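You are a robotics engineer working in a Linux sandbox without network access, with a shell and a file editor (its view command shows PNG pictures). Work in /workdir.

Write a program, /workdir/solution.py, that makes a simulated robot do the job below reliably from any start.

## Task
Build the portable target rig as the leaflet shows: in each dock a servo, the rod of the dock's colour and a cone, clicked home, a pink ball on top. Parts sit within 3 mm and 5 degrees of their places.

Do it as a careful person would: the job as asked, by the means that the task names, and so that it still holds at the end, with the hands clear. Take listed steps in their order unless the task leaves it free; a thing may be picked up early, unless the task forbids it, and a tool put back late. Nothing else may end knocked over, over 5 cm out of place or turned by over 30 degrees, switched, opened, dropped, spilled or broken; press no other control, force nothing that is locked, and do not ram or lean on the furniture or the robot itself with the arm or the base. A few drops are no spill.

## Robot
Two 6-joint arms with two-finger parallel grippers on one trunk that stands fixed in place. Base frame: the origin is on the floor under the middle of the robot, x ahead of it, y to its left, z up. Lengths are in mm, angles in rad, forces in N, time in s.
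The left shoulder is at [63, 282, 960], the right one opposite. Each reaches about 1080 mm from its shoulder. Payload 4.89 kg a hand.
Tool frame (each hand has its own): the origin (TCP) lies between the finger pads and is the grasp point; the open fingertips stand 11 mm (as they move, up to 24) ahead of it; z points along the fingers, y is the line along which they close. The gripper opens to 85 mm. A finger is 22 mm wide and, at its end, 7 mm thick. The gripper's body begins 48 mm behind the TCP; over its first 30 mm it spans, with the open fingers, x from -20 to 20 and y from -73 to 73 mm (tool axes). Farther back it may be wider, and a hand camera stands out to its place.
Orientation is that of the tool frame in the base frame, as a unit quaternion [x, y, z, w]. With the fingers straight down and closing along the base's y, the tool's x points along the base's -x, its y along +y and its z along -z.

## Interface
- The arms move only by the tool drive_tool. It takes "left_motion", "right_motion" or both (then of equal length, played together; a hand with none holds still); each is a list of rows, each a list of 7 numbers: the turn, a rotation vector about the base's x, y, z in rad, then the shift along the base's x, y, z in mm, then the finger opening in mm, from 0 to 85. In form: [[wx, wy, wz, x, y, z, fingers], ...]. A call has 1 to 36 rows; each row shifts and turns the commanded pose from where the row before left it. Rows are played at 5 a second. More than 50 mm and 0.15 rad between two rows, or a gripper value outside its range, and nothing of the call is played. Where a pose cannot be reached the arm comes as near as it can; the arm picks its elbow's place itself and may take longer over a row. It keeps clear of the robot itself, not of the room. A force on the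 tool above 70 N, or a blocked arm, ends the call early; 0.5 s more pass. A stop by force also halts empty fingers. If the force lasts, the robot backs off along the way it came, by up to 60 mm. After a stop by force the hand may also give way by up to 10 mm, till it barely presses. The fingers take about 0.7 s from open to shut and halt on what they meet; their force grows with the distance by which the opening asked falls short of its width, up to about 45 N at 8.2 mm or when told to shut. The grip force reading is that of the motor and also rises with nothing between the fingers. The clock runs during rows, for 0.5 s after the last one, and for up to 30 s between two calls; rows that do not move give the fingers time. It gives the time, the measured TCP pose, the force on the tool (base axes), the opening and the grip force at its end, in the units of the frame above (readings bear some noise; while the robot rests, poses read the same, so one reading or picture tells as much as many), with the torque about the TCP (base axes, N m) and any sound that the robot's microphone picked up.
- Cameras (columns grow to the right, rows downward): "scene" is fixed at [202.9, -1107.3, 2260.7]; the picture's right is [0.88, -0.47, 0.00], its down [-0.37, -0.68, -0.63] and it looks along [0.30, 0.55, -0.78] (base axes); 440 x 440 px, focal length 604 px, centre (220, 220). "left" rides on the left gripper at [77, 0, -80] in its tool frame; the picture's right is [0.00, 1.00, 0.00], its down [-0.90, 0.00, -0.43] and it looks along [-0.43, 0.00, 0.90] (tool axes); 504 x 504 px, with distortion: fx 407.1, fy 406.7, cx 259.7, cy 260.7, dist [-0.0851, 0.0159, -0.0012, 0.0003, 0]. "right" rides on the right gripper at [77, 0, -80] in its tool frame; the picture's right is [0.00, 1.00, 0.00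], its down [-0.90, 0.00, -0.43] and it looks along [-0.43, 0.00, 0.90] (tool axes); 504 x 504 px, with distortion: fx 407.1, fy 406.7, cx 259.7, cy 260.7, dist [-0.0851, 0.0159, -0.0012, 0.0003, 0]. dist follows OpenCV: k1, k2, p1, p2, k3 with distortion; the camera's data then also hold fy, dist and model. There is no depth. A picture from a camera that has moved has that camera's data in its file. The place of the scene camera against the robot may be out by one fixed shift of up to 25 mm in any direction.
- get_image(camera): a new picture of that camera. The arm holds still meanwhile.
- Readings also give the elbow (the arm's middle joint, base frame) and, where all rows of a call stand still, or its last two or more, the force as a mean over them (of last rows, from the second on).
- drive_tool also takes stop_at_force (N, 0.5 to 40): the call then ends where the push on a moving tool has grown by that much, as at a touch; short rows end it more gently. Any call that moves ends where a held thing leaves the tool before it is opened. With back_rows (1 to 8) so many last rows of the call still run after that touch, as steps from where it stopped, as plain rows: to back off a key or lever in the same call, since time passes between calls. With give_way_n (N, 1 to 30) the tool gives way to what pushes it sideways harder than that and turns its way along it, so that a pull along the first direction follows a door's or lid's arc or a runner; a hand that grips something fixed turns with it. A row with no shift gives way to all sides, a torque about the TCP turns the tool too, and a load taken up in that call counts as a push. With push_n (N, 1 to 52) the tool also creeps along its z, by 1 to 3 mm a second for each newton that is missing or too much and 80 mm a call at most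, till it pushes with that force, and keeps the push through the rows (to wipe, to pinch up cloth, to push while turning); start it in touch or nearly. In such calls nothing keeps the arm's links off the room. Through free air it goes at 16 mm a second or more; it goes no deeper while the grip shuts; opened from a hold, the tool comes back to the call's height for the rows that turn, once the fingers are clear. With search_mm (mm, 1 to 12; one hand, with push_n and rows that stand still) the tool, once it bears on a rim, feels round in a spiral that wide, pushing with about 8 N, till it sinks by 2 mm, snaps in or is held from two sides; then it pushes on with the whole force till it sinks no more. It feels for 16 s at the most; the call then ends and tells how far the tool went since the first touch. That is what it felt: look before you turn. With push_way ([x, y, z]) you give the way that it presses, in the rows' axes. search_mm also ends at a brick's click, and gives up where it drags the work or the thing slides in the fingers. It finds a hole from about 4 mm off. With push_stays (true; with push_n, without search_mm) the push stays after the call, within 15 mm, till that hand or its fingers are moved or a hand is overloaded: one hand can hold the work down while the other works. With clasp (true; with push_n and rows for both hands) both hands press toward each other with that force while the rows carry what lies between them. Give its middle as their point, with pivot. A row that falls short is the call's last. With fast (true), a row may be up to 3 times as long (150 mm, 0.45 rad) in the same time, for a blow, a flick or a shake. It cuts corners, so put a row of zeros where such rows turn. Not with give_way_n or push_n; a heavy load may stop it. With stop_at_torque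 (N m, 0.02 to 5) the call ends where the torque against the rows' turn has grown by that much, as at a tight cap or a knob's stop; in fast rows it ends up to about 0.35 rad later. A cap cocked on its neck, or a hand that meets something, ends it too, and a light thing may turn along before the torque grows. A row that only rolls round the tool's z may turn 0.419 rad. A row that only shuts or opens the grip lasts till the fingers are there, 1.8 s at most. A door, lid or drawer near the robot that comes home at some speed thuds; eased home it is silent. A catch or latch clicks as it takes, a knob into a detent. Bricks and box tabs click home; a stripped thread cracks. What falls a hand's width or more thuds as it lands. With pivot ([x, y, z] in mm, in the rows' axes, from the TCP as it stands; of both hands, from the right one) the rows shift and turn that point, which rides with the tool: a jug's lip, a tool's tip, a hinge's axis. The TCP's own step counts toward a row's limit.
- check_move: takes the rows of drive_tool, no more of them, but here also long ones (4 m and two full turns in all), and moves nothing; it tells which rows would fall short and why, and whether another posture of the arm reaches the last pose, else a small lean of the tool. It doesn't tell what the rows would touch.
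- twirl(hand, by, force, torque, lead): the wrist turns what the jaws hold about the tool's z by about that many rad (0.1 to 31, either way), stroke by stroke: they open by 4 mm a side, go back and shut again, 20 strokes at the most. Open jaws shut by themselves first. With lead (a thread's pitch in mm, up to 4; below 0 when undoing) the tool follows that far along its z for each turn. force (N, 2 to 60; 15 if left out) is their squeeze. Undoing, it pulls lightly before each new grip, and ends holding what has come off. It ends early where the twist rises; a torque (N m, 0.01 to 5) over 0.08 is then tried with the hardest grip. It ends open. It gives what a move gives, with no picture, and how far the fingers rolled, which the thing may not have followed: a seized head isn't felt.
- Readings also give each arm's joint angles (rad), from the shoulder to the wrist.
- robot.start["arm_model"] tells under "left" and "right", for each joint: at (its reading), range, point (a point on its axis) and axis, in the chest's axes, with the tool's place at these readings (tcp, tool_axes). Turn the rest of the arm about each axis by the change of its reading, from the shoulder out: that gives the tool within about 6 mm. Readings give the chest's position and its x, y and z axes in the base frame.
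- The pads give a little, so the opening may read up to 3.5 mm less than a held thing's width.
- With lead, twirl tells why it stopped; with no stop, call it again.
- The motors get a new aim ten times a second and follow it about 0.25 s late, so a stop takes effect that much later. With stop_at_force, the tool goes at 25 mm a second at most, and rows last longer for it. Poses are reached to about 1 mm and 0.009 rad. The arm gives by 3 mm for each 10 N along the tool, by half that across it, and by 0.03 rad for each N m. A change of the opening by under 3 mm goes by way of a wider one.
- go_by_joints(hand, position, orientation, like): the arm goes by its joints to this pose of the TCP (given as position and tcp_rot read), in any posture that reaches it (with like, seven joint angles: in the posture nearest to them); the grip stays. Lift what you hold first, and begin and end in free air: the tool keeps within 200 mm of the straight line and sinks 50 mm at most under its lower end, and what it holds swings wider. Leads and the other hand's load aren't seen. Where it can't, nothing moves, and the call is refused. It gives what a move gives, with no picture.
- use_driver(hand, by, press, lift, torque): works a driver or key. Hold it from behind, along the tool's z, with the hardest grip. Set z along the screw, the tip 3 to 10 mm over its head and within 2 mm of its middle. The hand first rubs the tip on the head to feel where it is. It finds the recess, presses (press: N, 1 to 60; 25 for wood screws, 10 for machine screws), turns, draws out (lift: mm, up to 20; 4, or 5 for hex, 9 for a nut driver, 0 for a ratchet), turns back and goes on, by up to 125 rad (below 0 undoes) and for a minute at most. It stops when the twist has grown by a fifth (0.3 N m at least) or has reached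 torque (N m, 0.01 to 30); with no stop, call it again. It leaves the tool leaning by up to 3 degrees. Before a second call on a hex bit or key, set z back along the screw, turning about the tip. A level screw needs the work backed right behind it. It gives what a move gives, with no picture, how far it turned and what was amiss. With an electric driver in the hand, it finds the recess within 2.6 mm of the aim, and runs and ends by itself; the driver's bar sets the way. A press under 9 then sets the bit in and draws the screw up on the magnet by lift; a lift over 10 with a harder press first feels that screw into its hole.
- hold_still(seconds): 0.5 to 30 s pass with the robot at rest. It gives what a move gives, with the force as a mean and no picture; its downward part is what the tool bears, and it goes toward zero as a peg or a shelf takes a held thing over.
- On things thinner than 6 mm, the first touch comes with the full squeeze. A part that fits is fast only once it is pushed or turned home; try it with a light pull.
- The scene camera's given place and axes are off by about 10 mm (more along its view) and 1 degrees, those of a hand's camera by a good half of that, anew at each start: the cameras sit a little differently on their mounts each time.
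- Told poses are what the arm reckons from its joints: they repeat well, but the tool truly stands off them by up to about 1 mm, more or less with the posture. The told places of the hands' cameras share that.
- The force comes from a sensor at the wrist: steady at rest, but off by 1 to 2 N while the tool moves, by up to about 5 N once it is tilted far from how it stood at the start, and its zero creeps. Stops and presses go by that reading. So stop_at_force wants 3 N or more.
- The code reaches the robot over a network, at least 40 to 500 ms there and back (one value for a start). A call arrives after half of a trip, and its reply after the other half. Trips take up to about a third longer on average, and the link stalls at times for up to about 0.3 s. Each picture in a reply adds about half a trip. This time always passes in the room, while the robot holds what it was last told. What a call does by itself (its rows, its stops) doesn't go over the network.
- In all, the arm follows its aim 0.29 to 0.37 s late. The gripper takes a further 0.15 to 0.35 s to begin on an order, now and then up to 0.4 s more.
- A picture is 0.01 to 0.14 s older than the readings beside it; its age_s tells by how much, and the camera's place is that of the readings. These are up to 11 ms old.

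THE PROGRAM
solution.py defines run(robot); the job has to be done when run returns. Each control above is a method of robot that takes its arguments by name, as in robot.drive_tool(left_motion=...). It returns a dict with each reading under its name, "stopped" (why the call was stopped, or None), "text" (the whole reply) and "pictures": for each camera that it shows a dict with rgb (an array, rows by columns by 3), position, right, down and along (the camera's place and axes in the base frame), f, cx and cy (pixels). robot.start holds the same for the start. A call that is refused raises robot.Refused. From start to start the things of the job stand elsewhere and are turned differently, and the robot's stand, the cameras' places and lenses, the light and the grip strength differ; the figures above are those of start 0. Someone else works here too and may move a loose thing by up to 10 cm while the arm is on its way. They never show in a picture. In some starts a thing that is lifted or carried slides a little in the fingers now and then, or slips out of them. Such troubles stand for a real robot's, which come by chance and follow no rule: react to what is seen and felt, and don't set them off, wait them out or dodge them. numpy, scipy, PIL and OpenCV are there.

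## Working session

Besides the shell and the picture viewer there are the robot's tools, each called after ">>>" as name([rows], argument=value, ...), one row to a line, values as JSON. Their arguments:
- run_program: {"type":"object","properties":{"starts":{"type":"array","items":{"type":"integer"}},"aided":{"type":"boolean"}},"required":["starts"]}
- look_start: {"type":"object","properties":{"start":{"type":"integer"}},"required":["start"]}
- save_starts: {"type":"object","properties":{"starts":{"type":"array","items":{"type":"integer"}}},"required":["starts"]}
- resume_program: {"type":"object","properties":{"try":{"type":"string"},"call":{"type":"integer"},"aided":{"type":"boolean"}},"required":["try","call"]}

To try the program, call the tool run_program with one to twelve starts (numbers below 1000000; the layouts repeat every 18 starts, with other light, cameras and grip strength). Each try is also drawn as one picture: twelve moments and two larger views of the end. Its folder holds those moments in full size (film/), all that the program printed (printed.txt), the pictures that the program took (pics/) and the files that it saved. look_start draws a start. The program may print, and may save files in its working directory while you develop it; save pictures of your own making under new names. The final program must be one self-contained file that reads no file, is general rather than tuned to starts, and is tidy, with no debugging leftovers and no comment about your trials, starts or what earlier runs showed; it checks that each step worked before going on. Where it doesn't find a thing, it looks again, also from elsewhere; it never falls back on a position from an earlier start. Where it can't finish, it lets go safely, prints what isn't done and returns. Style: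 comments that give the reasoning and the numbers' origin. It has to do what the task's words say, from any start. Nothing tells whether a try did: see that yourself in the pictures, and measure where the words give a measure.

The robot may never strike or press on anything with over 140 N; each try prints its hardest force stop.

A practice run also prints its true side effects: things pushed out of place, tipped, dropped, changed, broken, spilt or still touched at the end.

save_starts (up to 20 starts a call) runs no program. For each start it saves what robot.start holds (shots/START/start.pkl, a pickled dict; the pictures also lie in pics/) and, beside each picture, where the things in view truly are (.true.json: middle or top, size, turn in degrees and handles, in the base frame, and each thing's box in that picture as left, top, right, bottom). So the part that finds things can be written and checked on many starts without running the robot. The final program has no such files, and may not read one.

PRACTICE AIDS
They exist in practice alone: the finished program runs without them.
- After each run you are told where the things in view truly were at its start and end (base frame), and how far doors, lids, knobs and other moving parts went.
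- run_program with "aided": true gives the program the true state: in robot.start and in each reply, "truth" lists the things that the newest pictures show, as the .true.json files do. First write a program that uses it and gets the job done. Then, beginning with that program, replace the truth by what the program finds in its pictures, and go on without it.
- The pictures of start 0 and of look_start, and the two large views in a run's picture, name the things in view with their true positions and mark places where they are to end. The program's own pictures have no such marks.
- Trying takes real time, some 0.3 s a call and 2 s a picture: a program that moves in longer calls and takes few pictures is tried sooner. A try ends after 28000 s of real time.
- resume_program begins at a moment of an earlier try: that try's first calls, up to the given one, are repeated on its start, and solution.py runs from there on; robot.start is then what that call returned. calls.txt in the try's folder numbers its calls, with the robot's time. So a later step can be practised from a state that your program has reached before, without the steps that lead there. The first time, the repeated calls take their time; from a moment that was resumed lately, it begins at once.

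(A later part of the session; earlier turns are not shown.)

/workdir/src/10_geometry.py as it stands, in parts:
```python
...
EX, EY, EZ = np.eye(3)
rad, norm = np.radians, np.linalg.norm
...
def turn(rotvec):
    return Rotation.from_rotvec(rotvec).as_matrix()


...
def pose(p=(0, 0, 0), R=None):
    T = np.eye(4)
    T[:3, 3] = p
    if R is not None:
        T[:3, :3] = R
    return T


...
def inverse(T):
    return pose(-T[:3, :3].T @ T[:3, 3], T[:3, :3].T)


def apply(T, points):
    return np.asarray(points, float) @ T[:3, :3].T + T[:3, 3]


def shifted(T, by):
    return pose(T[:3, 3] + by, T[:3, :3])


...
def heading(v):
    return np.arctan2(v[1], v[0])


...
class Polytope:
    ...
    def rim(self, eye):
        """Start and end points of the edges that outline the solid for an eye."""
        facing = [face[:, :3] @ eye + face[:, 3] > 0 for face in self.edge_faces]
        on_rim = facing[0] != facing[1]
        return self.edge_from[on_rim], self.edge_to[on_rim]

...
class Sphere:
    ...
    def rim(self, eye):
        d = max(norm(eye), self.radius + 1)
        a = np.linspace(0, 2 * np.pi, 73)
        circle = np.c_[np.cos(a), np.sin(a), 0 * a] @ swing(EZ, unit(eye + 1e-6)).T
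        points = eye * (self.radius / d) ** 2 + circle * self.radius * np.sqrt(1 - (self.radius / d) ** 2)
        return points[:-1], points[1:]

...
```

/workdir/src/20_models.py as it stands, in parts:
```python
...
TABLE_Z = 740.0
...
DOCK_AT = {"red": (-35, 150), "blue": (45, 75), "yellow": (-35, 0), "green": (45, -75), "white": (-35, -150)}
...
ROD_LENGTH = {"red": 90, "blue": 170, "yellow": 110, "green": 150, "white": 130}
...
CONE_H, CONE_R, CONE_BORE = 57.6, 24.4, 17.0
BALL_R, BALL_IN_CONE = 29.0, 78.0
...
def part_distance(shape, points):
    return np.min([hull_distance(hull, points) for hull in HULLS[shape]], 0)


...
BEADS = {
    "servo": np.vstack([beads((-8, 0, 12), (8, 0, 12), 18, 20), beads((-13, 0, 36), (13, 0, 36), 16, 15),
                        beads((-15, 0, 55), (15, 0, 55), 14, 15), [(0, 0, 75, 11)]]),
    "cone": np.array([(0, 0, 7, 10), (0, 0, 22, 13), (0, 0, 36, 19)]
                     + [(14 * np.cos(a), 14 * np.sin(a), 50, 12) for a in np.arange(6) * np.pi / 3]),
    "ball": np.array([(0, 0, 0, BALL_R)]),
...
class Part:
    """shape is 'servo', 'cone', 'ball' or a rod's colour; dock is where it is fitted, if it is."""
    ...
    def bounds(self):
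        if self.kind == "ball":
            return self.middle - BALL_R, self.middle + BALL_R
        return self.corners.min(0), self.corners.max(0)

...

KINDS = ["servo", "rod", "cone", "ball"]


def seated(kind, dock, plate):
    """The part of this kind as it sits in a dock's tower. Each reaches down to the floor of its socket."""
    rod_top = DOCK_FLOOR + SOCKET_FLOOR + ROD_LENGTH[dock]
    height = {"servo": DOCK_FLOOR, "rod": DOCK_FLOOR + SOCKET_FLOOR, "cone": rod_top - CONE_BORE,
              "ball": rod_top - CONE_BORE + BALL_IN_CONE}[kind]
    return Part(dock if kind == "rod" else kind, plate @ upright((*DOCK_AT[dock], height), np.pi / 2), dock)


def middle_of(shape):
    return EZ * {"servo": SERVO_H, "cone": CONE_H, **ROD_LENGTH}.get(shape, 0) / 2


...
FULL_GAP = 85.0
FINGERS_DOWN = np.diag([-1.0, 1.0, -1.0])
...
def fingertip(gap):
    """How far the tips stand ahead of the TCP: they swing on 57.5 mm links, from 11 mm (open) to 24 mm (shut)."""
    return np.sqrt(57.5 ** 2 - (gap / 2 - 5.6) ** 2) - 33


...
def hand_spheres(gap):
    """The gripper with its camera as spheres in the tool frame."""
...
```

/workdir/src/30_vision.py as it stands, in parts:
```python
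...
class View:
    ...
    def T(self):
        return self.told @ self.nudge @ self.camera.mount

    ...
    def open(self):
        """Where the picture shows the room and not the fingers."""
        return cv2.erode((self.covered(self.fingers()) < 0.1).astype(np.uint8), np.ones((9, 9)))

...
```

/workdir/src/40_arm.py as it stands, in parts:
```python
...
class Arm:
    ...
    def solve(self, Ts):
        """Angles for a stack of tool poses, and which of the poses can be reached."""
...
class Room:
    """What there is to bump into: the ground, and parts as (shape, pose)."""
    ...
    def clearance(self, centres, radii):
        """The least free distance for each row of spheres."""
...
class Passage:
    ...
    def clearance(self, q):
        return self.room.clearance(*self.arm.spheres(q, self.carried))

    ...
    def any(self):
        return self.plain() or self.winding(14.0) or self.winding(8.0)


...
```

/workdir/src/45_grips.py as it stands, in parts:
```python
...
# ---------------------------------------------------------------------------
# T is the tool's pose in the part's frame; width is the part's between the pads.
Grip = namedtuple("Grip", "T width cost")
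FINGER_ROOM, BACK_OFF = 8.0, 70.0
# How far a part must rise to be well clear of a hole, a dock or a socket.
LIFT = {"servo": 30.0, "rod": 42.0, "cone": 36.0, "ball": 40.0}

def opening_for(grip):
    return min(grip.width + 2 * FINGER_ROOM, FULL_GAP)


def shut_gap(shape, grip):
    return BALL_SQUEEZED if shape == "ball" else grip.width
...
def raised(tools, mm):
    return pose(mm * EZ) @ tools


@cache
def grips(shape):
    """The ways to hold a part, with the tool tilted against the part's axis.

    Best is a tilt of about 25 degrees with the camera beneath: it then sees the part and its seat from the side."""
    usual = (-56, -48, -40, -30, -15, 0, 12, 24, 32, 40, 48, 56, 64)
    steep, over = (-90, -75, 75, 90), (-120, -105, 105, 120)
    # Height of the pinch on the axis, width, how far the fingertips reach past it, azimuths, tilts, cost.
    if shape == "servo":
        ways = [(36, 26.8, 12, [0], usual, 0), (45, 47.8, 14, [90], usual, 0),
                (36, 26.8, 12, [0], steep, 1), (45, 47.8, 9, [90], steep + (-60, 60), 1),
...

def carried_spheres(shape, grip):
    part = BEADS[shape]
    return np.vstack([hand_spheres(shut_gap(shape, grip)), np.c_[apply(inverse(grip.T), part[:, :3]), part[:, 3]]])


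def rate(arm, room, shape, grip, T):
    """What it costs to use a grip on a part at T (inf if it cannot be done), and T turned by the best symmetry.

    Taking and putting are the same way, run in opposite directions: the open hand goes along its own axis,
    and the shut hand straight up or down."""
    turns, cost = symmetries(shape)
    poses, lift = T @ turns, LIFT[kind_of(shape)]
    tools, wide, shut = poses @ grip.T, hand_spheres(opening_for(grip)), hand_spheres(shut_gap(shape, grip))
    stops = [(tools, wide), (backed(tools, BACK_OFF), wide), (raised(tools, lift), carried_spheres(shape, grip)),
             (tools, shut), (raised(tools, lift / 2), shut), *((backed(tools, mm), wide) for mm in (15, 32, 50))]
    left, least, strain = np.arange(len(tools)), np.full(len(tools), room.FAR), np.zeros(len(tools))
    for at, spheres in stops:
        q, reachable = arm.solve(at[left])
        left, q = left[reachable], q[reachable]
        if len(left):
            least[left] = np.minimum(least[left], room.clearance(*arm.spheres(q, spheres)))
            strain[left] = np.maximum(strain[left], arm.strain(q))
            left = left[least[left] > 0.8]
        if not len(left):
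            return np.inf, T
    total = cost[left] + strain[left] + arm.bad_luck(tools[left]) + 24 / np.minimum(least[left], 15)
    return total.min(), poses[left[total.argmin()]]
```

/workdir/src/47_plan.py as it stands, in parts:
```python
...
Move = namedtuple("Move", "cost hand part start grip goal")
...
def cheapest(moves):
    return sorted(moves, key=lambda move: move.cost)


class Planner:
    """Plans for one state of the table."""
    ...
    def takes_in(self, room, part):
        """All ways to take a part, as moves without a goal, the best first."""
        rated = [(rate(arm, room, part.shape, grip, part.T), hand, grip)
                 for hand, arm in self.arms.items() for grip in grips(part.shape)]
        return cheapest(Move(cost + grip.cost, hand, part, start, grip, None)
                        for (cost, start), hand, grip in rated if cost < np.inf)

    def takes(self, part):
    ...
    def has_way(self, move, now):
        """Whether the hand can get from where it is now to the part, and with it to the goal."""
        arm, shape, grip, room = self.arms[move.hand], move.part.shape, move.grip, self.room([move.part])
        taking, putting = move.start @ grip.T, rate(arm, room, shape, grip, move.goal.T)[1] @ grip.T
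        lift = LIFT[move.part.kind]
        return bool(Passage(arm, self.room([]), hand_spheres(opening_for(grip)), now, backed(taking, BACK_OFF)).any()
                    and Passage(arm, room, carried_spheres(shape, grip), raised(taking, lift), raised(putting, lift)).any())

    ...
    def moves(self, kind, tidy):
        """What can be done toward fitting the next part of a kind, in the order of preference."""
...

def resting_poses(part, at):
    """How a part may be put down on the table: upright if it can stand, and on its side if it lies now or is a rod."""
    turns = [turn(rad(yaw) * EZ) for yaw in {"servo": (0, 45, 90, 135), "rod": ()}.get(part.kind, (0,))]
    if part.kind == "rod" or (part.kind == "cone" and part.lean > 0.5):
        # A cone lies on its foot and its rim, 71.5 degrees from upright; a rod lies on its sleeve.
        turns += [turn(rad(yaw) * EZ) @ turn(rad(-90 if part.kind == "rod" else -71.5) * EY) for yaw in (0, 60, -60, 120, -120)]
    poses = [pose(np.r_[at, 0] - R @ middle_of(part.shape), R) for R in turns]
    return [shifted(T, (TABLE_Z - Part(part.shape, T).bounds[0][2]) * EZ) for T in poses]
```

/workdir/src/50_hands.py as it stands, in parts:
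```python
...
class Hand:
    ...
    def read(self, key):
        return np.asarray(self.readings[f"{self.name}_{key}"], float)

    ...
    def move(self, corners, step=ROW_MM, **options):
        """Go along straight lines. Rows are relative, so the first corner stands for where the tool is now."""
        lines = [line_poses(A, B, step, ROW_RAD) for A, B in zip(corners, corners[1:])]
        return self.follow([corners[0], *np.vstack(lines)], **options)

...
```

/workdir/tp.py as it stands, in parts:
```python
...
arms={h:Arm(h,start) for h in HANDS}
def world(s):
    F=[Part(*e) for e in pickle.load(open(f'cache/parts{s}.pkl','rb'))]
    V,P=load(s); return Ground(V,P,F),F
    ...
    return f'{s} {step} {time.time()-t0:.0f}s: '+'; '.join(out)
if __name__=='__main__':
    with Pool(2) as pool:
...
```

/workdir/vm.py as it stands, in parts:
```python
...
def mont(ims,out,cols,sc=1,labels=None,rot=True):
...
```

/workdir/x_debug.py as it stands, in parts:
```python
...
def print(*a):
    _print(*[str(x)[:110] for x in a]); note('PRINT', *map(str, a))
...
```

View /tmp/a.png

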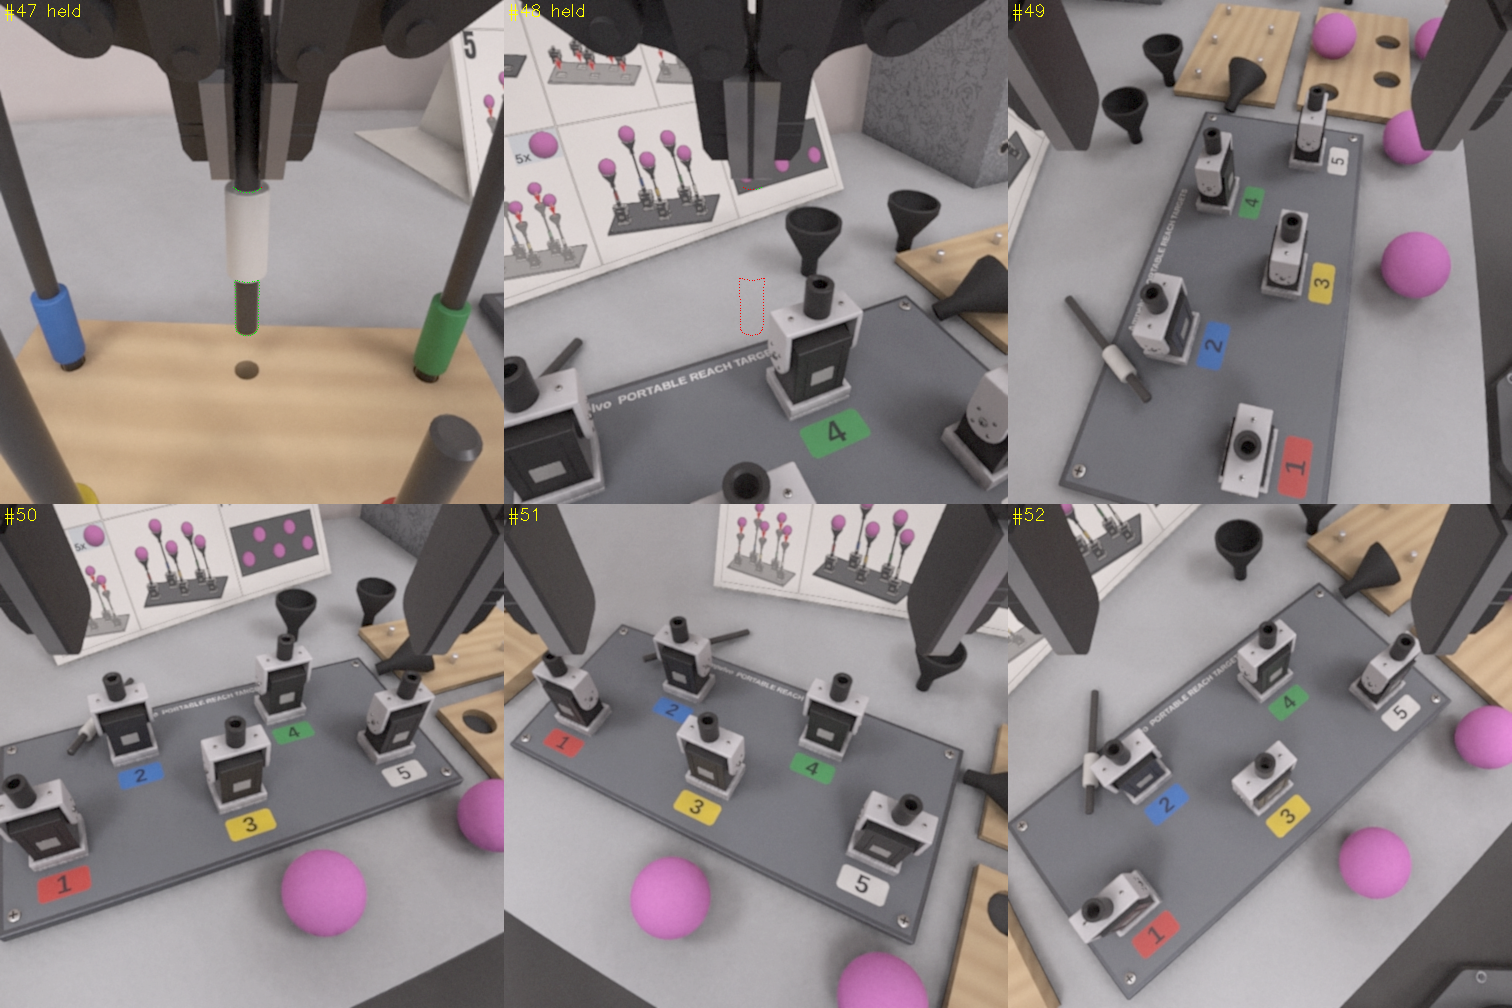

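View /tmp/b.png

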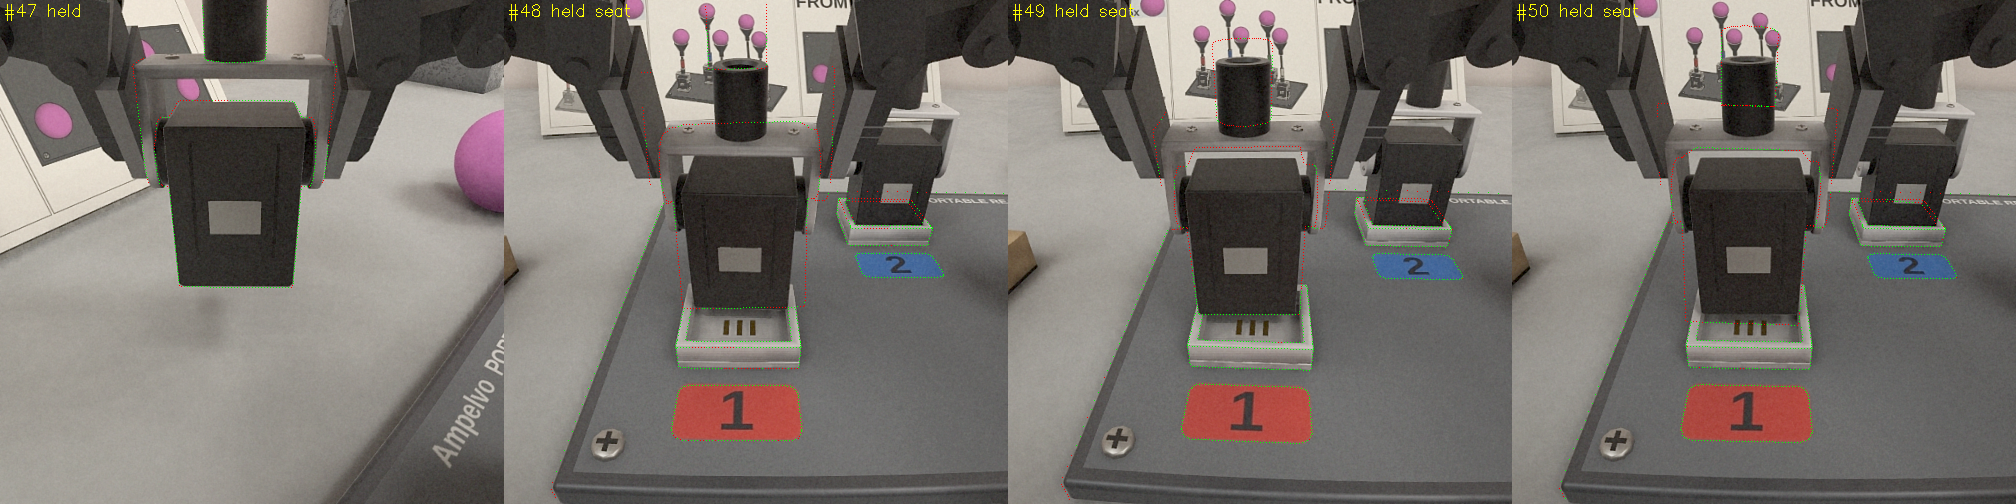

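```bash
cd /workdir && python3 - <<'EOF'
def rep(p,a,b,n=1):
    s=open(p).read(); assert s.count(a)>=1,(p,a); open(p,'w').write(s.replace(a,b))
s=open('src/45_grips.py').read()
a=s.index('@cache\ndef grips(shape)'); b=s.index('def carried_spheres')
new='''def pinches(shape, fallen):
    """Height on the part's axis, width, how far the fingertips reach past that point, azimuths, tilts and cost."""
    usual = (-56, -48, -40, -30, -15, 0, 12, 24, 32, 40, 48, 56, 64)
    across = (-135, -120, -105, -90, -75, -60, -45, 36, 45, 52, 60, 75, 90, 105, 120, 135)
    if shape == "servo":
        ways = [(36, 26.8, 12, [0], usual, 0), (45, 47.8, 14, [90], usual, 0),
                (78, 15.5, 8, range(0, 180, 15), (-48, -32, 24, 32, 40, 48, 56), 4)]
        more = [(36, 26.8, 12, [0], across, 1), (14, 26.8, 10, [0], across, 2), (45, 47.8, 9, [90], across, 1),
                (45, 47.8, 3, [90], across, 1.5), (13, 34.7, 6, [90], across, 2), (76, 15.5, 6, (0, 90), across, 4)]
    elif shape == "cone":
        ways = [(53.7, 2 * CONE_R, 15, [0], usual, 0)]
        more = [(53.7, 2 * CONE_R, 8, [0], across + (-160, 160), 1),
                *((8, 15.5, depth, [0], across + (-160, 160, 180), 2) for depth in (0, 5))]
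    elif shape == "ball":
        ways, more = [(0, 2 * BALL_R, 11, [0], [0], 0)], [(0, 2 * BALL_R, 5, [0], [0], 1)]
    else:
        top = ROD_LENGTH[shape]
        ways = [(43, 13, 12, [0], usual, 0), (max(top - 60, 72), 8, 12, [0], usual, 0.7),
                (top - 22, 8, 12, [0], usual, 1.5)]
        # On a rod that lies, the fingertips' lower corners must stay 1.5 mm above its underside.
        places = [(42, 13, 0), (10, 8, 3)] + [(height, 8, 1.5) for height in np.linspace(72, top - 5, top // 30)]
        more = [(height, width, (width / 2 - 1.5 - 11 * abs(np.cos(rad(tilt)))) / abs(np.sin(rad(tilt))), [0], [tilt], cost)
                for height, width, cost in places for tilt in across]
    return ways + more * fallen


@cache
def grips(shape, fallen=False):
    """The ways to hold a part, with the tool tilted against the part's axis; there are more for one that has fallen.

    Best is a tilt of about 25 degrees with the camera beneath: it then sees the part and its seat from the side."""
    found = []
    for height, width, depth, azimuths, tilts, cost in pinches(shape, fallen):
        for azimuth, tilt in itertools.product(azimuths, tilts):
            R = turn(rad(azimuth) * EZ) @ turn(-rad(tilt) * EY) @ FINGERS_DOWN
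            grip = Grip(pose(height * EZ - (fingertip(width) - depth) * R[:, 2], R), width,
                        cost + min(((abs(tilt) - 25) / 30) ** 2, 2.5) + (tilt < 0))
            spheres = hand_spheres(opening_for(grip))
            on_the_way = apply(grip.T, spheres[:, :3] - np.arange(0, BACK_OFF, 10)[:, None, None] * EZ)
            if (part_distance(shape, on_the_way) - spheres[:, 3]).min() > 2:
                found.append(grip)
    return found


@cache
def symmetries(shape):
    """Turns of a part that leave it as it is, and what each costs: a ball is best taken from above."""
    about_z = [turn(a * EZ) for a in np.arange(0, 2 * np.pi, np.pi if shape == "servo" else np.pi / 12)]
    tilts = (-75, -60, -45, -30, -15, 0, 12, 24, 32, 40, 48, 56) if shape == "ball" else (0,)
    turns = [(pose(R=R @ turn(-rad(tilt) * EY)), ((abs(tilt) - 15) / 30) ** 2 + (tilt < 0))
             for R in about_z for tilt in tilts]
    return np.array([T for T, _ in turns]), np.array([cost for _, cost in turns])


'''
open('src/45_grips.py','w').write(s[:a]+new+s[b:])
rep('src/47_plan.py','''        rated = [(rate(arm, room, part.shape, grip, part.T), hand, grip)
                 for hand, arm in self.arms.items() for grip in grips(part.shape)]
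        return cheapest(Move(cost + grip.cost, hand, part, start, grip, None)
                        for (cost, start), hand, grip in rated if cost < np.inf)
''','''        for fallen in (False, True)[int(part.lean > 0.1):]:
            rated = [(rate(arm, room, part.shape, grip, part.T), hand, grip)
                     for hand, arm in self.arms.items() for grip in grips(part.shape, fallen)]
            takes = cheapest(Move(cost + grip.cost, hand, part, start, grip, None)
                             for (cost, start), hand, grip in rated if cost < np.inf)
            if takes:
                break
        return takes
''')
EOF
cat > mc.py <<'EOF'
from tp import *
W={}
def scene(kind,seed):
    rng=np.random.default_rng(seed); s=[0,2,4][seed%3]
    if s not in W: W[s]=world(s)
    G,F=W[s]; k=KINDS.index(kind)
    order=['white','green','yellow','blue','red'] if k<2 else ['red','blue','yellow','green','white']
    n=rng.integers(5)
    P=[seated(kk,d,G.plate) for kk in KINDS[:k] for d in DOCK_AT]+[seated(kind,d,G.plate) for d in order[:n]]
    shape=order[n] if kind=='rod' else kind
    room=Room(G,P)
    while True:
        at=apply(G.plate,(rng.uniform(-130,130),rng.uniform(-220,220),0))
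        Rs={'ball':[np.eye(3)],'cone':[turn(rad(-71.5)*EY)]*4+[turn(np.pi*EX)],'servo':[turn(rad(90)*EX)]*2+[turn(rad(80)*EY),np.eye(3)],'rod':[turn(rad(-90)*EY)]}[kind]
        R=turn(rng.uniform(0,7)*EZ)@Rs[rng.integers(len(Rs))]
        p=Part(shape,pose(at-R@middle_of(shape),R))
        c=p.corners if kind!='ball' else (p.middle-29*EZ)[None]
        h=G.read(G.height,c)
        if kind=='rod': c=apply(p.T,BEADS[shape][:,:3])-6.5*EZ; h=G.read(G.height,c)
        if h.max()>12 : continue
        p=Part(shape,shifted(p.T,(TABLE_Z+h-c[:,2]).max()*EZ))
        b=BEADS[shape]; r=b[:,3]*(1 if kind=='ball' else .75)
        if room.clearance(apply(p.T,b[:,:3])[None],r)[0]>-1.5: return G,P,p,n
def one(a):
    kind,seed=a; G,P,p,n=scene(kind,seed); t=time.time(); pl=Planner(arms,G,P+[p])
    rel=apply(inverse(G.plate),p.middle); res='none' if not pl.takes(p) else 'noput'
    for m in itertools.islice(pl.moves(kind,False),6):
        res='noway'
        if pl.has_way(m,arms[m.hand].parked): res='nudge' if m.grip is None else 'fit' if m.goal.dock else 'aside'; break
    return res,seed,n,int(rel[0]),int(rel[1]),int(np.degrees(p.lean)),int(np.degrees(heading(p.T[:3,2]))),time.time()-t
if __name__=='__main__':
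    from collections import Counter
    N=int(sys.argv[1])
    with Pool(2) as pool:
        for kind in sys.argv[2:] or KINDS:
            R=pool.map(one,[(kind,i) for i in range(N)],1)
            print(kind,dict(Counter(r[0] for r in R)),'t %.1f max %.0f'%(np.mean([r[-1] for r in R]),max(r[-1] for r in R)),[r[:-1] for r in R if r[0][:2]=='no'],flush=True)
EOF
time timeout 560 python3 mc.py 60
```

```text
servo {'noput': 9, 'fit': 46, 'none': 3, 'aside': 2} t 1.0 max 3 [('noput', 0, np.int64(4), -59, -201, 80, 6), ('none', 2, np.int64(4), -58, 69, 89, 135), ('none', 8, np.int64(3), 126, -79, 89, -133), ('noput', 9, np.int64(2), 56, 182, 80, -14), ('noput', 12, np.int64(3), 116, -136, 89, -18), ('noput', 13, np.int64(4), 106, 213, 89, 24), ('noput', 15, np.int64(4), 8, 195, 89, 42), ('none', 20, np.int64(4), -23, -188, 80, 39), ('noput', 39, np.int64(4), 10, -160, 80, 122), ('noput', 47, np.int64(0), 121, -78, 89, -9), ('noput', 50, np.int64(3), 125, 34, 89, -92), ('noput', 58, np.int64(2), 89, -158, 89, 32)]
rod {'fit': 39, 'none': 13, 'aside': 8} t 1.0 max 2 [('none', 2, np.int64(4), 26, 100, 89, -104), ('none', 4, np.int64(3), 2, 209, 89, -147), ('none', 7, np.int64(4), 103, 121, 89, -89), ('none', 16, np.int64(2), 31, -210, 89, 170), ('none', 18, np.int64(4), 122, 28, 89, 78), ('none', 20, np.int64(4), -10, -166, 89, 29), ('none', 28, np.int64(3), 100, 116, 89, -167), ('none', 29, np.int64(4), 1, 8, 89, -73), ('none', 35, np.int64(0), -10, 191, 89, -160), ('none', 45, np.int64(4), 24, -40, 89, 89), ('none', 47, np.int64(0), 65, -15, 89, -138), ('none', 53, np.int64(3), -102, 73, 89, 148), ('none', 55, np.int64(4), -1, 111, 89, 102)]
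cone {'fit': 33, 'aside': 12, 'none': 15} t 0.8 max 2 [('none', 5, np.int64(3), 80, 6, 180, 24), ('none', 18, np.int64(4), 122, 28, 71, 78), ('none', 20, np.int64(4), -23, -188, 71, -140), ('none', 21, np.int64(1), 119, 77, 71, -100), ('none', 24, np.int64(1), 16, 30, 71, 170), ('none', 26, np.int64(4), 81, 21, 71, 74), ('none', 29, np.int64(4), 1, 8, 71, -73), ('none', 36, np.int64(1), 47, 4, 71, 34), ('none', 38, np.int64(1), -65, 96, 71, 74), ('none', 44, np.int64(3), -62, -41, 71, -151), ('none', 45, np.int64(4), -23, 75, 71, 71), ('none', 47, np.int64(0), 65, -15, 71, -138), ('none', 48, np.int64(0), 24, 6, 71, 98), ('none', 50, np.int64(3), 86, 21, 71, -149), ('none', 52, np.int64(4), 19, 8, 71, -177)]
ball {'fit': 45, 'none': 15} t 0.4 max 1 [('none', 5, np.int64(3), 80, 6, 0, 0), ('none', 6, np.int64(2), -40, -57, 0, 0), ('none', 8, np.int64(3), 126, -79, 0, 0), ('none', 11, np.int64(0), 0, 44, 0, 0), ('none', 14, np.int64(0), -36, 89, 0, 0), ('none', 18, np.int64(4), 122, 28, 0, 0), ('none', 26, np.int64(4), -69, -190, 0, 0), ('none', 29, np.int64(4), 88, -34, 0, 0), ('none', 36, np.int64(1), 47, 4, 0, 0), ('none', 45, np.int64(4), 7, 116, 0, 0), ('none', 47, np.int64(0), 65, -15, 0, 0), ('none', 48, np.int64(0), 24, 6, 0, 0), ('none', 49, np.int64(0), 128, 4, 0, 0), ('none', 50, np.int64(3), 86, 21, 0, 0), ('none', 52, np.int64(4), 19, 8, 0, 0)]
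real	1m40.969s
user	3m17.499s
sys	0m0.401s
```

```bash
cd /workdir && cat > t2.py <<'EOF'
from mc import *
def best(kind,seed):
    G,P,p,n=scene(kind,seed); room=Room(G,P); out=[]
    for h,arm in arms.items():
        for g in grips(p.shape,True):
            tools=p.T@symmetries(p.shape)[0]@g.T; q,ok=arm.solve(tools); ok&=tools[:,2,2]<0.1
            if not ok.any(): continue
            sp=hand_spheres(opening_for(g)); C,Rr=arm.spheres(q[ok],sp); c=room.clearance(C,Rr); i=c.argmax()
            each=room.clearance(C[i][:,None],np.zeros(1))
            each=np.array([room.clearance(C[i][k][None,None],Rr[k:k+1])[0] for k in range(len(Rr))]) if c[i]>-15 else None
            k=each.argmin() if each is not None else 0
            out.append((c[i],h[0],int(g.width),int(np.degrees(np.arctan2(-g.T[2,0],-g.T[2,2]))),np.round(sp[k]).astype(int).tolist() if k<len(sp) else 'arm%d'%(k-len(sp)),int(C[i][k][2]),C[i],Rr))
    out.sort(key=lambda e:-e[0])
    im=np.full((420,330,3),200,np.uint8); f=lambda x:(int(165+(x[0]-825)*.7),int(210-(x[1]-G.plate[1,3])*.7))
    yy,xx=np.mgrid[0:420,0:330]; hgt=G.read(G.height,np.dstack([825+(xx-165)/.7,G.plate[1,3]-(yy-210)/.7])); im[:]=(230-np.minimum(hgt,30)*4)[...,None]
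    for x in P+[p]:
        for b in BEADS[x.shape]: cv2.circle(im,f(apply(x.T,b[:3])),int(b[3]*.7),(255,0,0) if x is p else (40,40,40),-1)
    for c,r in zip(*out[0][-2:]):
        if c[2]-r<1080: cv2.circle(im,f(c),int(r*.7),(0,0,255),1)
    print(kind,seed,[('%.1f'%e[0],*e[1:6]) for e in out[:2]])
    return im
ims=[best('rod',s) for s in (2,4,7,16,18,20,28,29,35,45,47,53)]
mont(ims,'/tmp/a.png',6,1)
EOF
python3 t2.py
```

```text
rod 2 [('4.7', 'l', 8, -135, [-10, 13, 23, 1], 755), ('4.7', 'l', 8, 135, [10, 13, 23, 1], 755)]
rod 4 [('10.0', 'l', 8, 119, [10, -18, 23, 1], 750), ('10.0', 'l', 8, -119, [-10, 18, 23, 1], 750)]
rod 7 [('-5.3', 'l', 8, -135, [-10, 13, 23, 1], 745), ('-5.3', 'l', 8, 135, [10, -13, 23, 1], 745)]
rod 16 [('-2.0', 'r', 8, 36, [-10, -13, 23, 1], 748), ('-2.0', 'r', 8, -119, [-10, 13, 23, 1], 748)]
rod 18 [('0.0', 'l', 8, 45, [-10, 18, 23, 1], 740), ('0.0', 'l', 8, -45, [10, -18, 23, 1], 740)]
rod 20 [('3.6', 'r', 8, 89, [-8, 16, 21, 4], 757), ('3.1', 'r', 8, 89, 'arm27', 950)]
rod 28 [('14.7', 'l', 8, 59, [-10, 13, 23, 1], 755), ('9.9', 'l', 8, 75, [-10, -18, 23, 1], 750)]
rod 29 [('-0.4', 'l', 8, -89, [-8, -16, 21, 4], 753), ('-0.8', 'r', 8, -89, [-6, 34, -26, 11], 804)]
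rod 35 [('5.2', 'l', 8, -119, [10, -18, 23, 1], 769), ('4.7', 'r', 8, -45, [10, 13, 23, 1], 755)]
rod 45 [('-6.7', 'r', 8, 119, [82, 0, -94, 22], 812), ('-6.7', 'l', 8, 119, [82, 0, -94, 22], 812)]
rod 47 [('4.5', 'l', 8, -59, [82, 0, -94, 22], 821), ('4.5', 'r', 8, -59, [82, 0, -94, 22], 821)]
rod 53 [('14.7', 'l', 8, -45, [10, 13, 23, 1], 755), ('14.7', 'l', 8, 45, [-10, 13, 23, 1], 755)]
```

View /tmp/a.png

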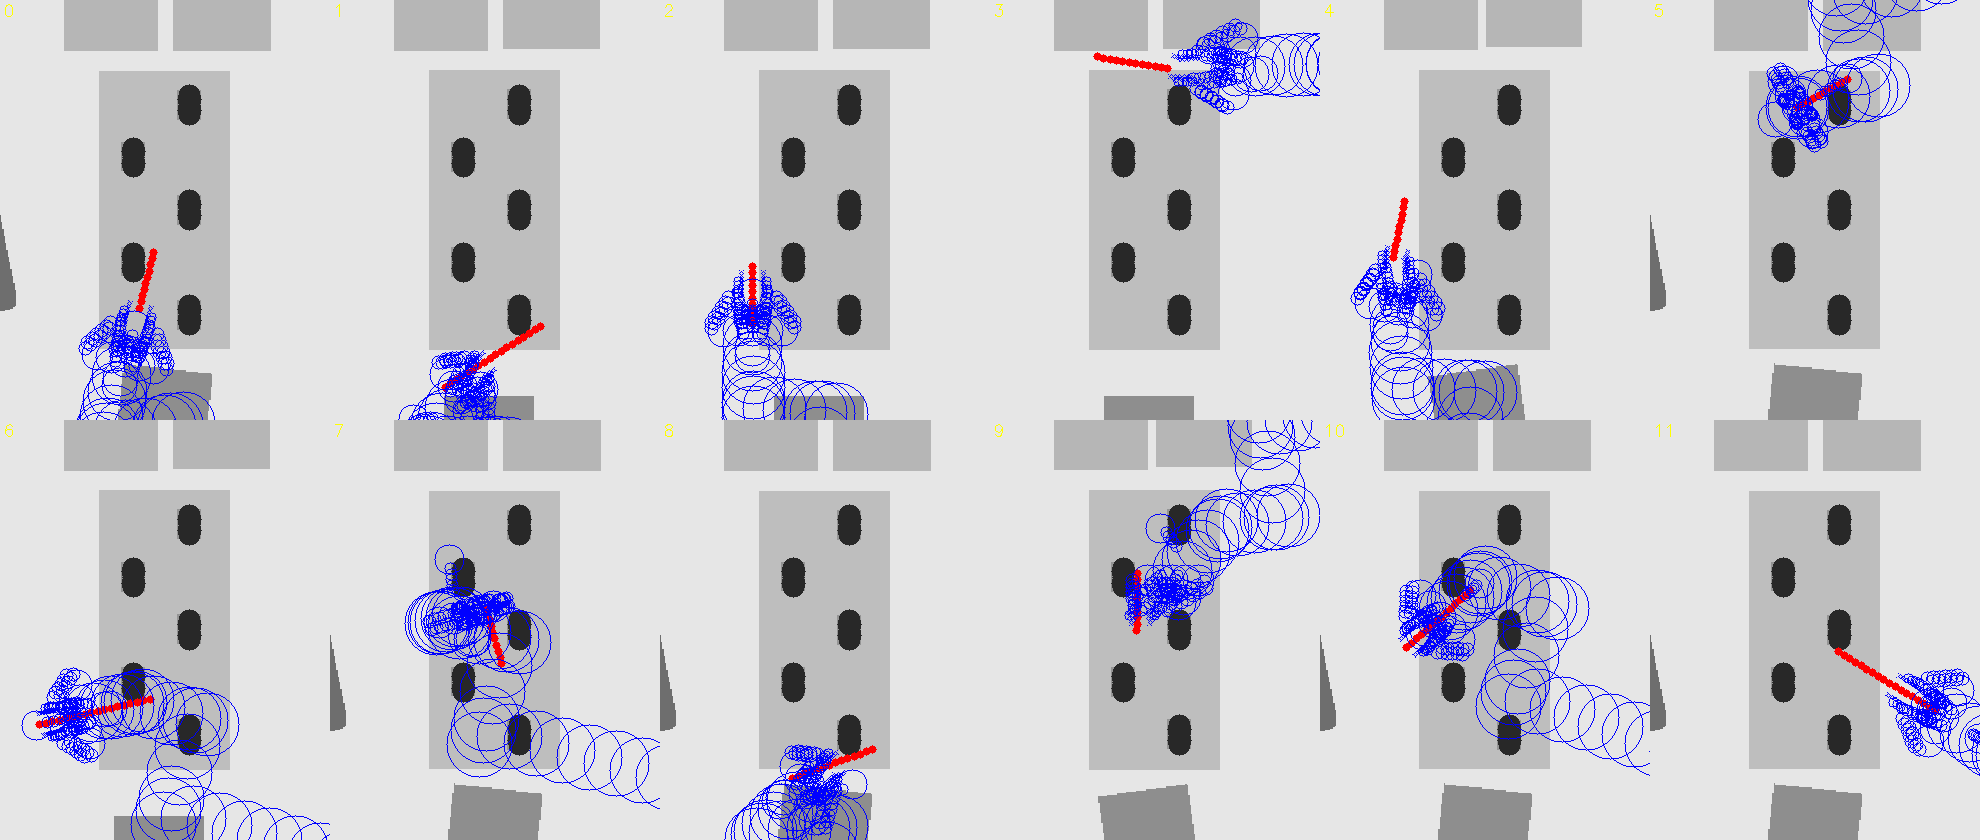

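```bash
cd /workdir && python3 - <<'EOF'
import re
def rep(p,a,b,n=1):
    s=open(p).read(); assert s.count(a)>=1,(p,a); open(p,'w').write(s.replace(a,b))
p='src/45_grips.py'
rep(p,'''width is the part's between the pads.
Grip = namedtuple("Grip", "T width cost")
FINGER_ROOM, BACK_OFF = 8.0, 70.0''','''width is the part's between the pads, opening the fingers' as they come.
Grip = namedtuple("Grip", "T width opening cost")
BACK_OFF = 70.0''')
rep(p,'''def opening_for(grip):
    return min(grip.width + 2 * FINGER_ROOM, FULL_GAP)


''','')
rep(p,'''    return ways + more * fallen
''','''    return more if fallen else ways
''')
rep(p,'''R[:, 2], R), width,
''','''R[:, 2], R), width, width + (9 if fallen else 16),
''')
rep(p,'''        more = [(36, 26.8, 12, [0], across, 1), (14, 26.8, 10, [0], across, 2), (45, 47.8, 9, [90], across, 1),''','''        more = [(36, 26.8, 12, [0], usual + across, 1), (14, 26.8, 10, [0], across, 2), (45, 47.8, 9, [90], usual + across, 1),''')
rep(p,'''        more = [(53.7, 2 * CONE_R, 8, [0], across + (-160, 160), 1),''','''        more = [(53.7, 2 * CONE_R, 8, [0], usual + across + (-160, 160), 1),''')
rep(p,'''(raised(tools, lift), carried_spheres(shape, grip)),''','''(raised(tools, lift), shut),''')
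rep(p,'''    turns = [(pose(R=R @ turn(-rad(tilt) * EY)), ((abs(tilt) - 15) / 30) ** 2 + (tilt < 0))
             for R in about_z for tilt in tilts]''','''    cants = (0, -18, 18) if shape == "ball" else (0,)
    turns = [(pose(R=R @ turn(-rad(tilt) * EY) @ turn(rad(cant) * EX)), ((abs(tilt) - 15) / 30) ** 2 + (tilt < 0) + abs(cant) / 6)
             for R in about_z for tilt in tilts for cant in cants]''')
rep(p,'''def rate(arm''','''def lift_for(part, room):
    """How far to raise a part straight up: less than usual where something overhangs it."""
    heights, beads = np.linspace(8, LIFT[part.kind], 8), BEADS[part.shape]
    centres = apply(part.T, beads[:, :3]) + heights[:, None, None] * EZ
    return heights[(np.minimum(room.clearance(centres, beads[:, 3]), 3) + heights / 30).argmax()]


def rate(arm''')
for f in ('45_grips','47_plan','70_job'):
    s=open(f'src/{f}.py').read(); s=re.sub(r'opening_for\((\w+(\.\w+)?)\)',r'\1.opening',s); open(f'src/{f}.py','w').write(s)
p='src/47_plan.py'
rep(p,'''        for fallen in (False, True)[int(part.lean > 0.1):]:
            rated = [(rate(arm, room, part.shape, grip, part.T), hand, grip)
                     for hand, arm in self.arms.items() for grip in grips(part.shape, fallen)]
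            takes = cheapest(Move(cost + grip.cost, hand, part, start, grip, None)
                             for (cost, start), hand, grip in rated if cost < np.inf)
            if takes:
                break
        return takes
''','''        takes = []
        for fallen in (False, True):
            if part.lean > 0.1 or not takes:
                rated = [(rate(arm, room, part.shape, grip, part.T), hand, grip)
                         for hand, arm in self.arms.items() for grip in grips(part.shape, fallen)]
                takes += [Move(cost + grip.cost, hand, part, start, grip, None)
                          for (cost, start), hand, grip in rated if cost < np.inf]
        return cheapest(takes)
''')
rep(p,'''        lift = LIFT[move.part.kind]
        return bool(''','''        lifted, above = raised(taking, lift_for(move.part, room)), raised(putting, LIFT[move.part.kind])
        return bool(''')
rep(p,'''raised(taking, lift), raised(putting, lift)).any())''','''lifted, above).any())''')
s=open(p).read(); a=s.index('def resting_poses')
s=s[:a]+'''def resting_poses(part, at):
    """How a part may be put down on the table: upright if it can stand, and lying if it has fallen or is a rod."""
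    turns = [turn(rad(yaw) * EZ) for yaw in {"servo": (0, 45, 90, 135), "rod": ()}.get(part.kind, (0,))]
    if part.kind == "rod" or part.lean > 0.5:
        lying = max(LYING[part.kind], key=lambda R: np.abs(R[2] @ part.T[2, :3]))
        turns += [turn(rad(yaw) * EZ) @ lying for yaw in range(0, 360, 60)]
    poses = [pose(np.r_[at, 0] - R @ middle_of(part.shape), R) for R in turns]
    return [shifted(T, (TABLE_Z - Part(part.shape, T).bounds[0][2]) * EZ) for T in poses]
'''
open(p,'w').write(s)
rep('src/20_models.py','''KINDS = ["servo", "rod", "cone", "ball"]
''','''KINDS = ["servo", "rod", "cone", "ball"]
# How a part lies on level ground: a servo on its face or on its bracket, a cone on its foot and its rim.
LYING = {"servo": [turn(rad(90) * EX), turn(rad(80) * EY)], "rod": [turn(rad(-90) * EY)],
         "cone": [turn(rad(-71.5) * EY)], "ball": []}
''')
EOF
sed -i 's/opening_for(g)/g.opening/' t2.py; sed -i 's/return res,seed,n,/return res,seed,int(n),/' mc.py
time timeout 560 python3 mc.py 60
```

```text
servo {'aside': 12, 'fit': 46, 'none': 2} t 0.8 max 2 [('none', 8, 3, 126, -79, 89, -133), ('none', 41, 3, 93, -71, 89, 82)]
rod {'fit': 46, 'aside': 8, 'none': 6} t 0.9 max 2 [('none', 7, 4, 103, 121, 89, -89), ('none', 16, 2, 31, -210, 89, 170), ('none', 18, 4, 122, 28, 89, 78), ('none', 29, 4, 1, 8, 89, -73), ('none', 45, 4, 24, -40, 89, 89), ('none', 55, 4, -1, 111, 89, 102)]
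cone {'fit': 38, 'aside': 12, 'none': 10} t 0.8 max 2 [('none', 5, 3, 80, 6, 180, 24), ('none', 21, 1, 119, 77, 71, -100), ('none', 24, 1, 16, 30, 71, 170), ('none', 26, 4, 81, 21, 71, 74), ('none', 29, 4, 1, 8, 71, -73), ('none', 36, 1, 47, 4, 71, 34), ('none', 45, 4, -23, 75, 71, 71), ('none', 48, 0, 24, 6, 71, 98), ('none', 50, 3, 86, 21, 71, -149), ('none', 52, 4, 19, 8, 71, -177)]
ball {'fit': 50, 'none': 10} t 0.5 max 1 [('none', 5, 3, 80, 6, 0, 0), ('none', 11, 0, 0, 44, 0, 0), ('none', 18, 4, 122, 28, 0, 0), ('none', 29, 4, 88, -34, 0, 0), ('none', 36, 1, 47, 4, 0, 0), ('none', 47, 0, 65, -15, 0, 0), ('none', 48, 0, 24, 6, 0, 0), ('none', 49, 0, 128, 4, 0, 0), ('none', 50, 3, 86, 21, 0, 0), ('none', 52, 4, 19, 8, 0, 0)]
real	1m36.529s
user	3m9.613s
sys	0m0.377s
```

```bash
cd /workdir && sed -i "s/^ims=.*/ims=[best('ball',s) for s in (5,11,18,29,36,47,48,52)]+[best('cone',s) for s in (21,24,45,48)]/; s/if c\[i\]>-15/if c[i]>-30/" t2.py && python3 t2.py
```

```text
ball 5 [('-7.0', 'l', 58, 0, [0, 0, -118, 43], 888), ('-7.1', 'r', 58, 0, 'arm22', 973)]
ball 11 [('0.9', 'l', 58, 0, 'arm27', 956), ('-0.8', 'r', 58, 0, 'arm27', 952)]
ball 18 [('-2.9', 'l', 58, 0, [-6, -57, -43, 11], 801), ('-6.8', 'r', 58, 0, [-6, -62, -83, 11], 819)]
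ball 29 [('-9.6', 'l', 58, 0, 'arm24', 965), ('-11.1', 'r', 58, 0, [12, -28, -55, 9], 820)]
ball 36 [('-5.8', 'r', 58, 0, 'arm25', 1025), ('-13.0', 'l', 58, 0, [-12, 42, -29, 9], 809)]
ball 47 [('-4.0', 'l', 58, 0, 'arm16', 953), ('-11.1', 'r', 58, 0, 'arm22', 987)]
ball 48 [('-9.8', 'r', 58, 0, [12, -42, -29, 9], 809), ('-10.0', 'l', 58, 0, [6, 56, -33, 11], 807)]
ball 52 [('-6.3', 'r', 58, 0, 'arm27', 952), ('-6.3', 'l', 58, 0, 'arm27', 952)]
cone 21 [('0.0', 'l', 15, 105, [10, -19, 23, 1], 740), ('0.0', 'l', 15, -105, [-10, 19, 23, 1], 740)]
cone 24 [('-6.7', 'r', 48, -75, [12, -38, -26, 9], 814), ('-6.7', 'r', 48, 75, [-12, 38, -26, 9], 814)]
cone 45 [('4.6', 'r', 15, 75, 'arm27', 949), ('4.5', 'l', 15, 75, 'arm27', 949)]
cone 48 [('-4.6', 'r', 48, 59, [-10, 35, 19, 1], 746), ('-4.6', 'l', 48, 59, [-10, 35, 19, 1], 746)]
```

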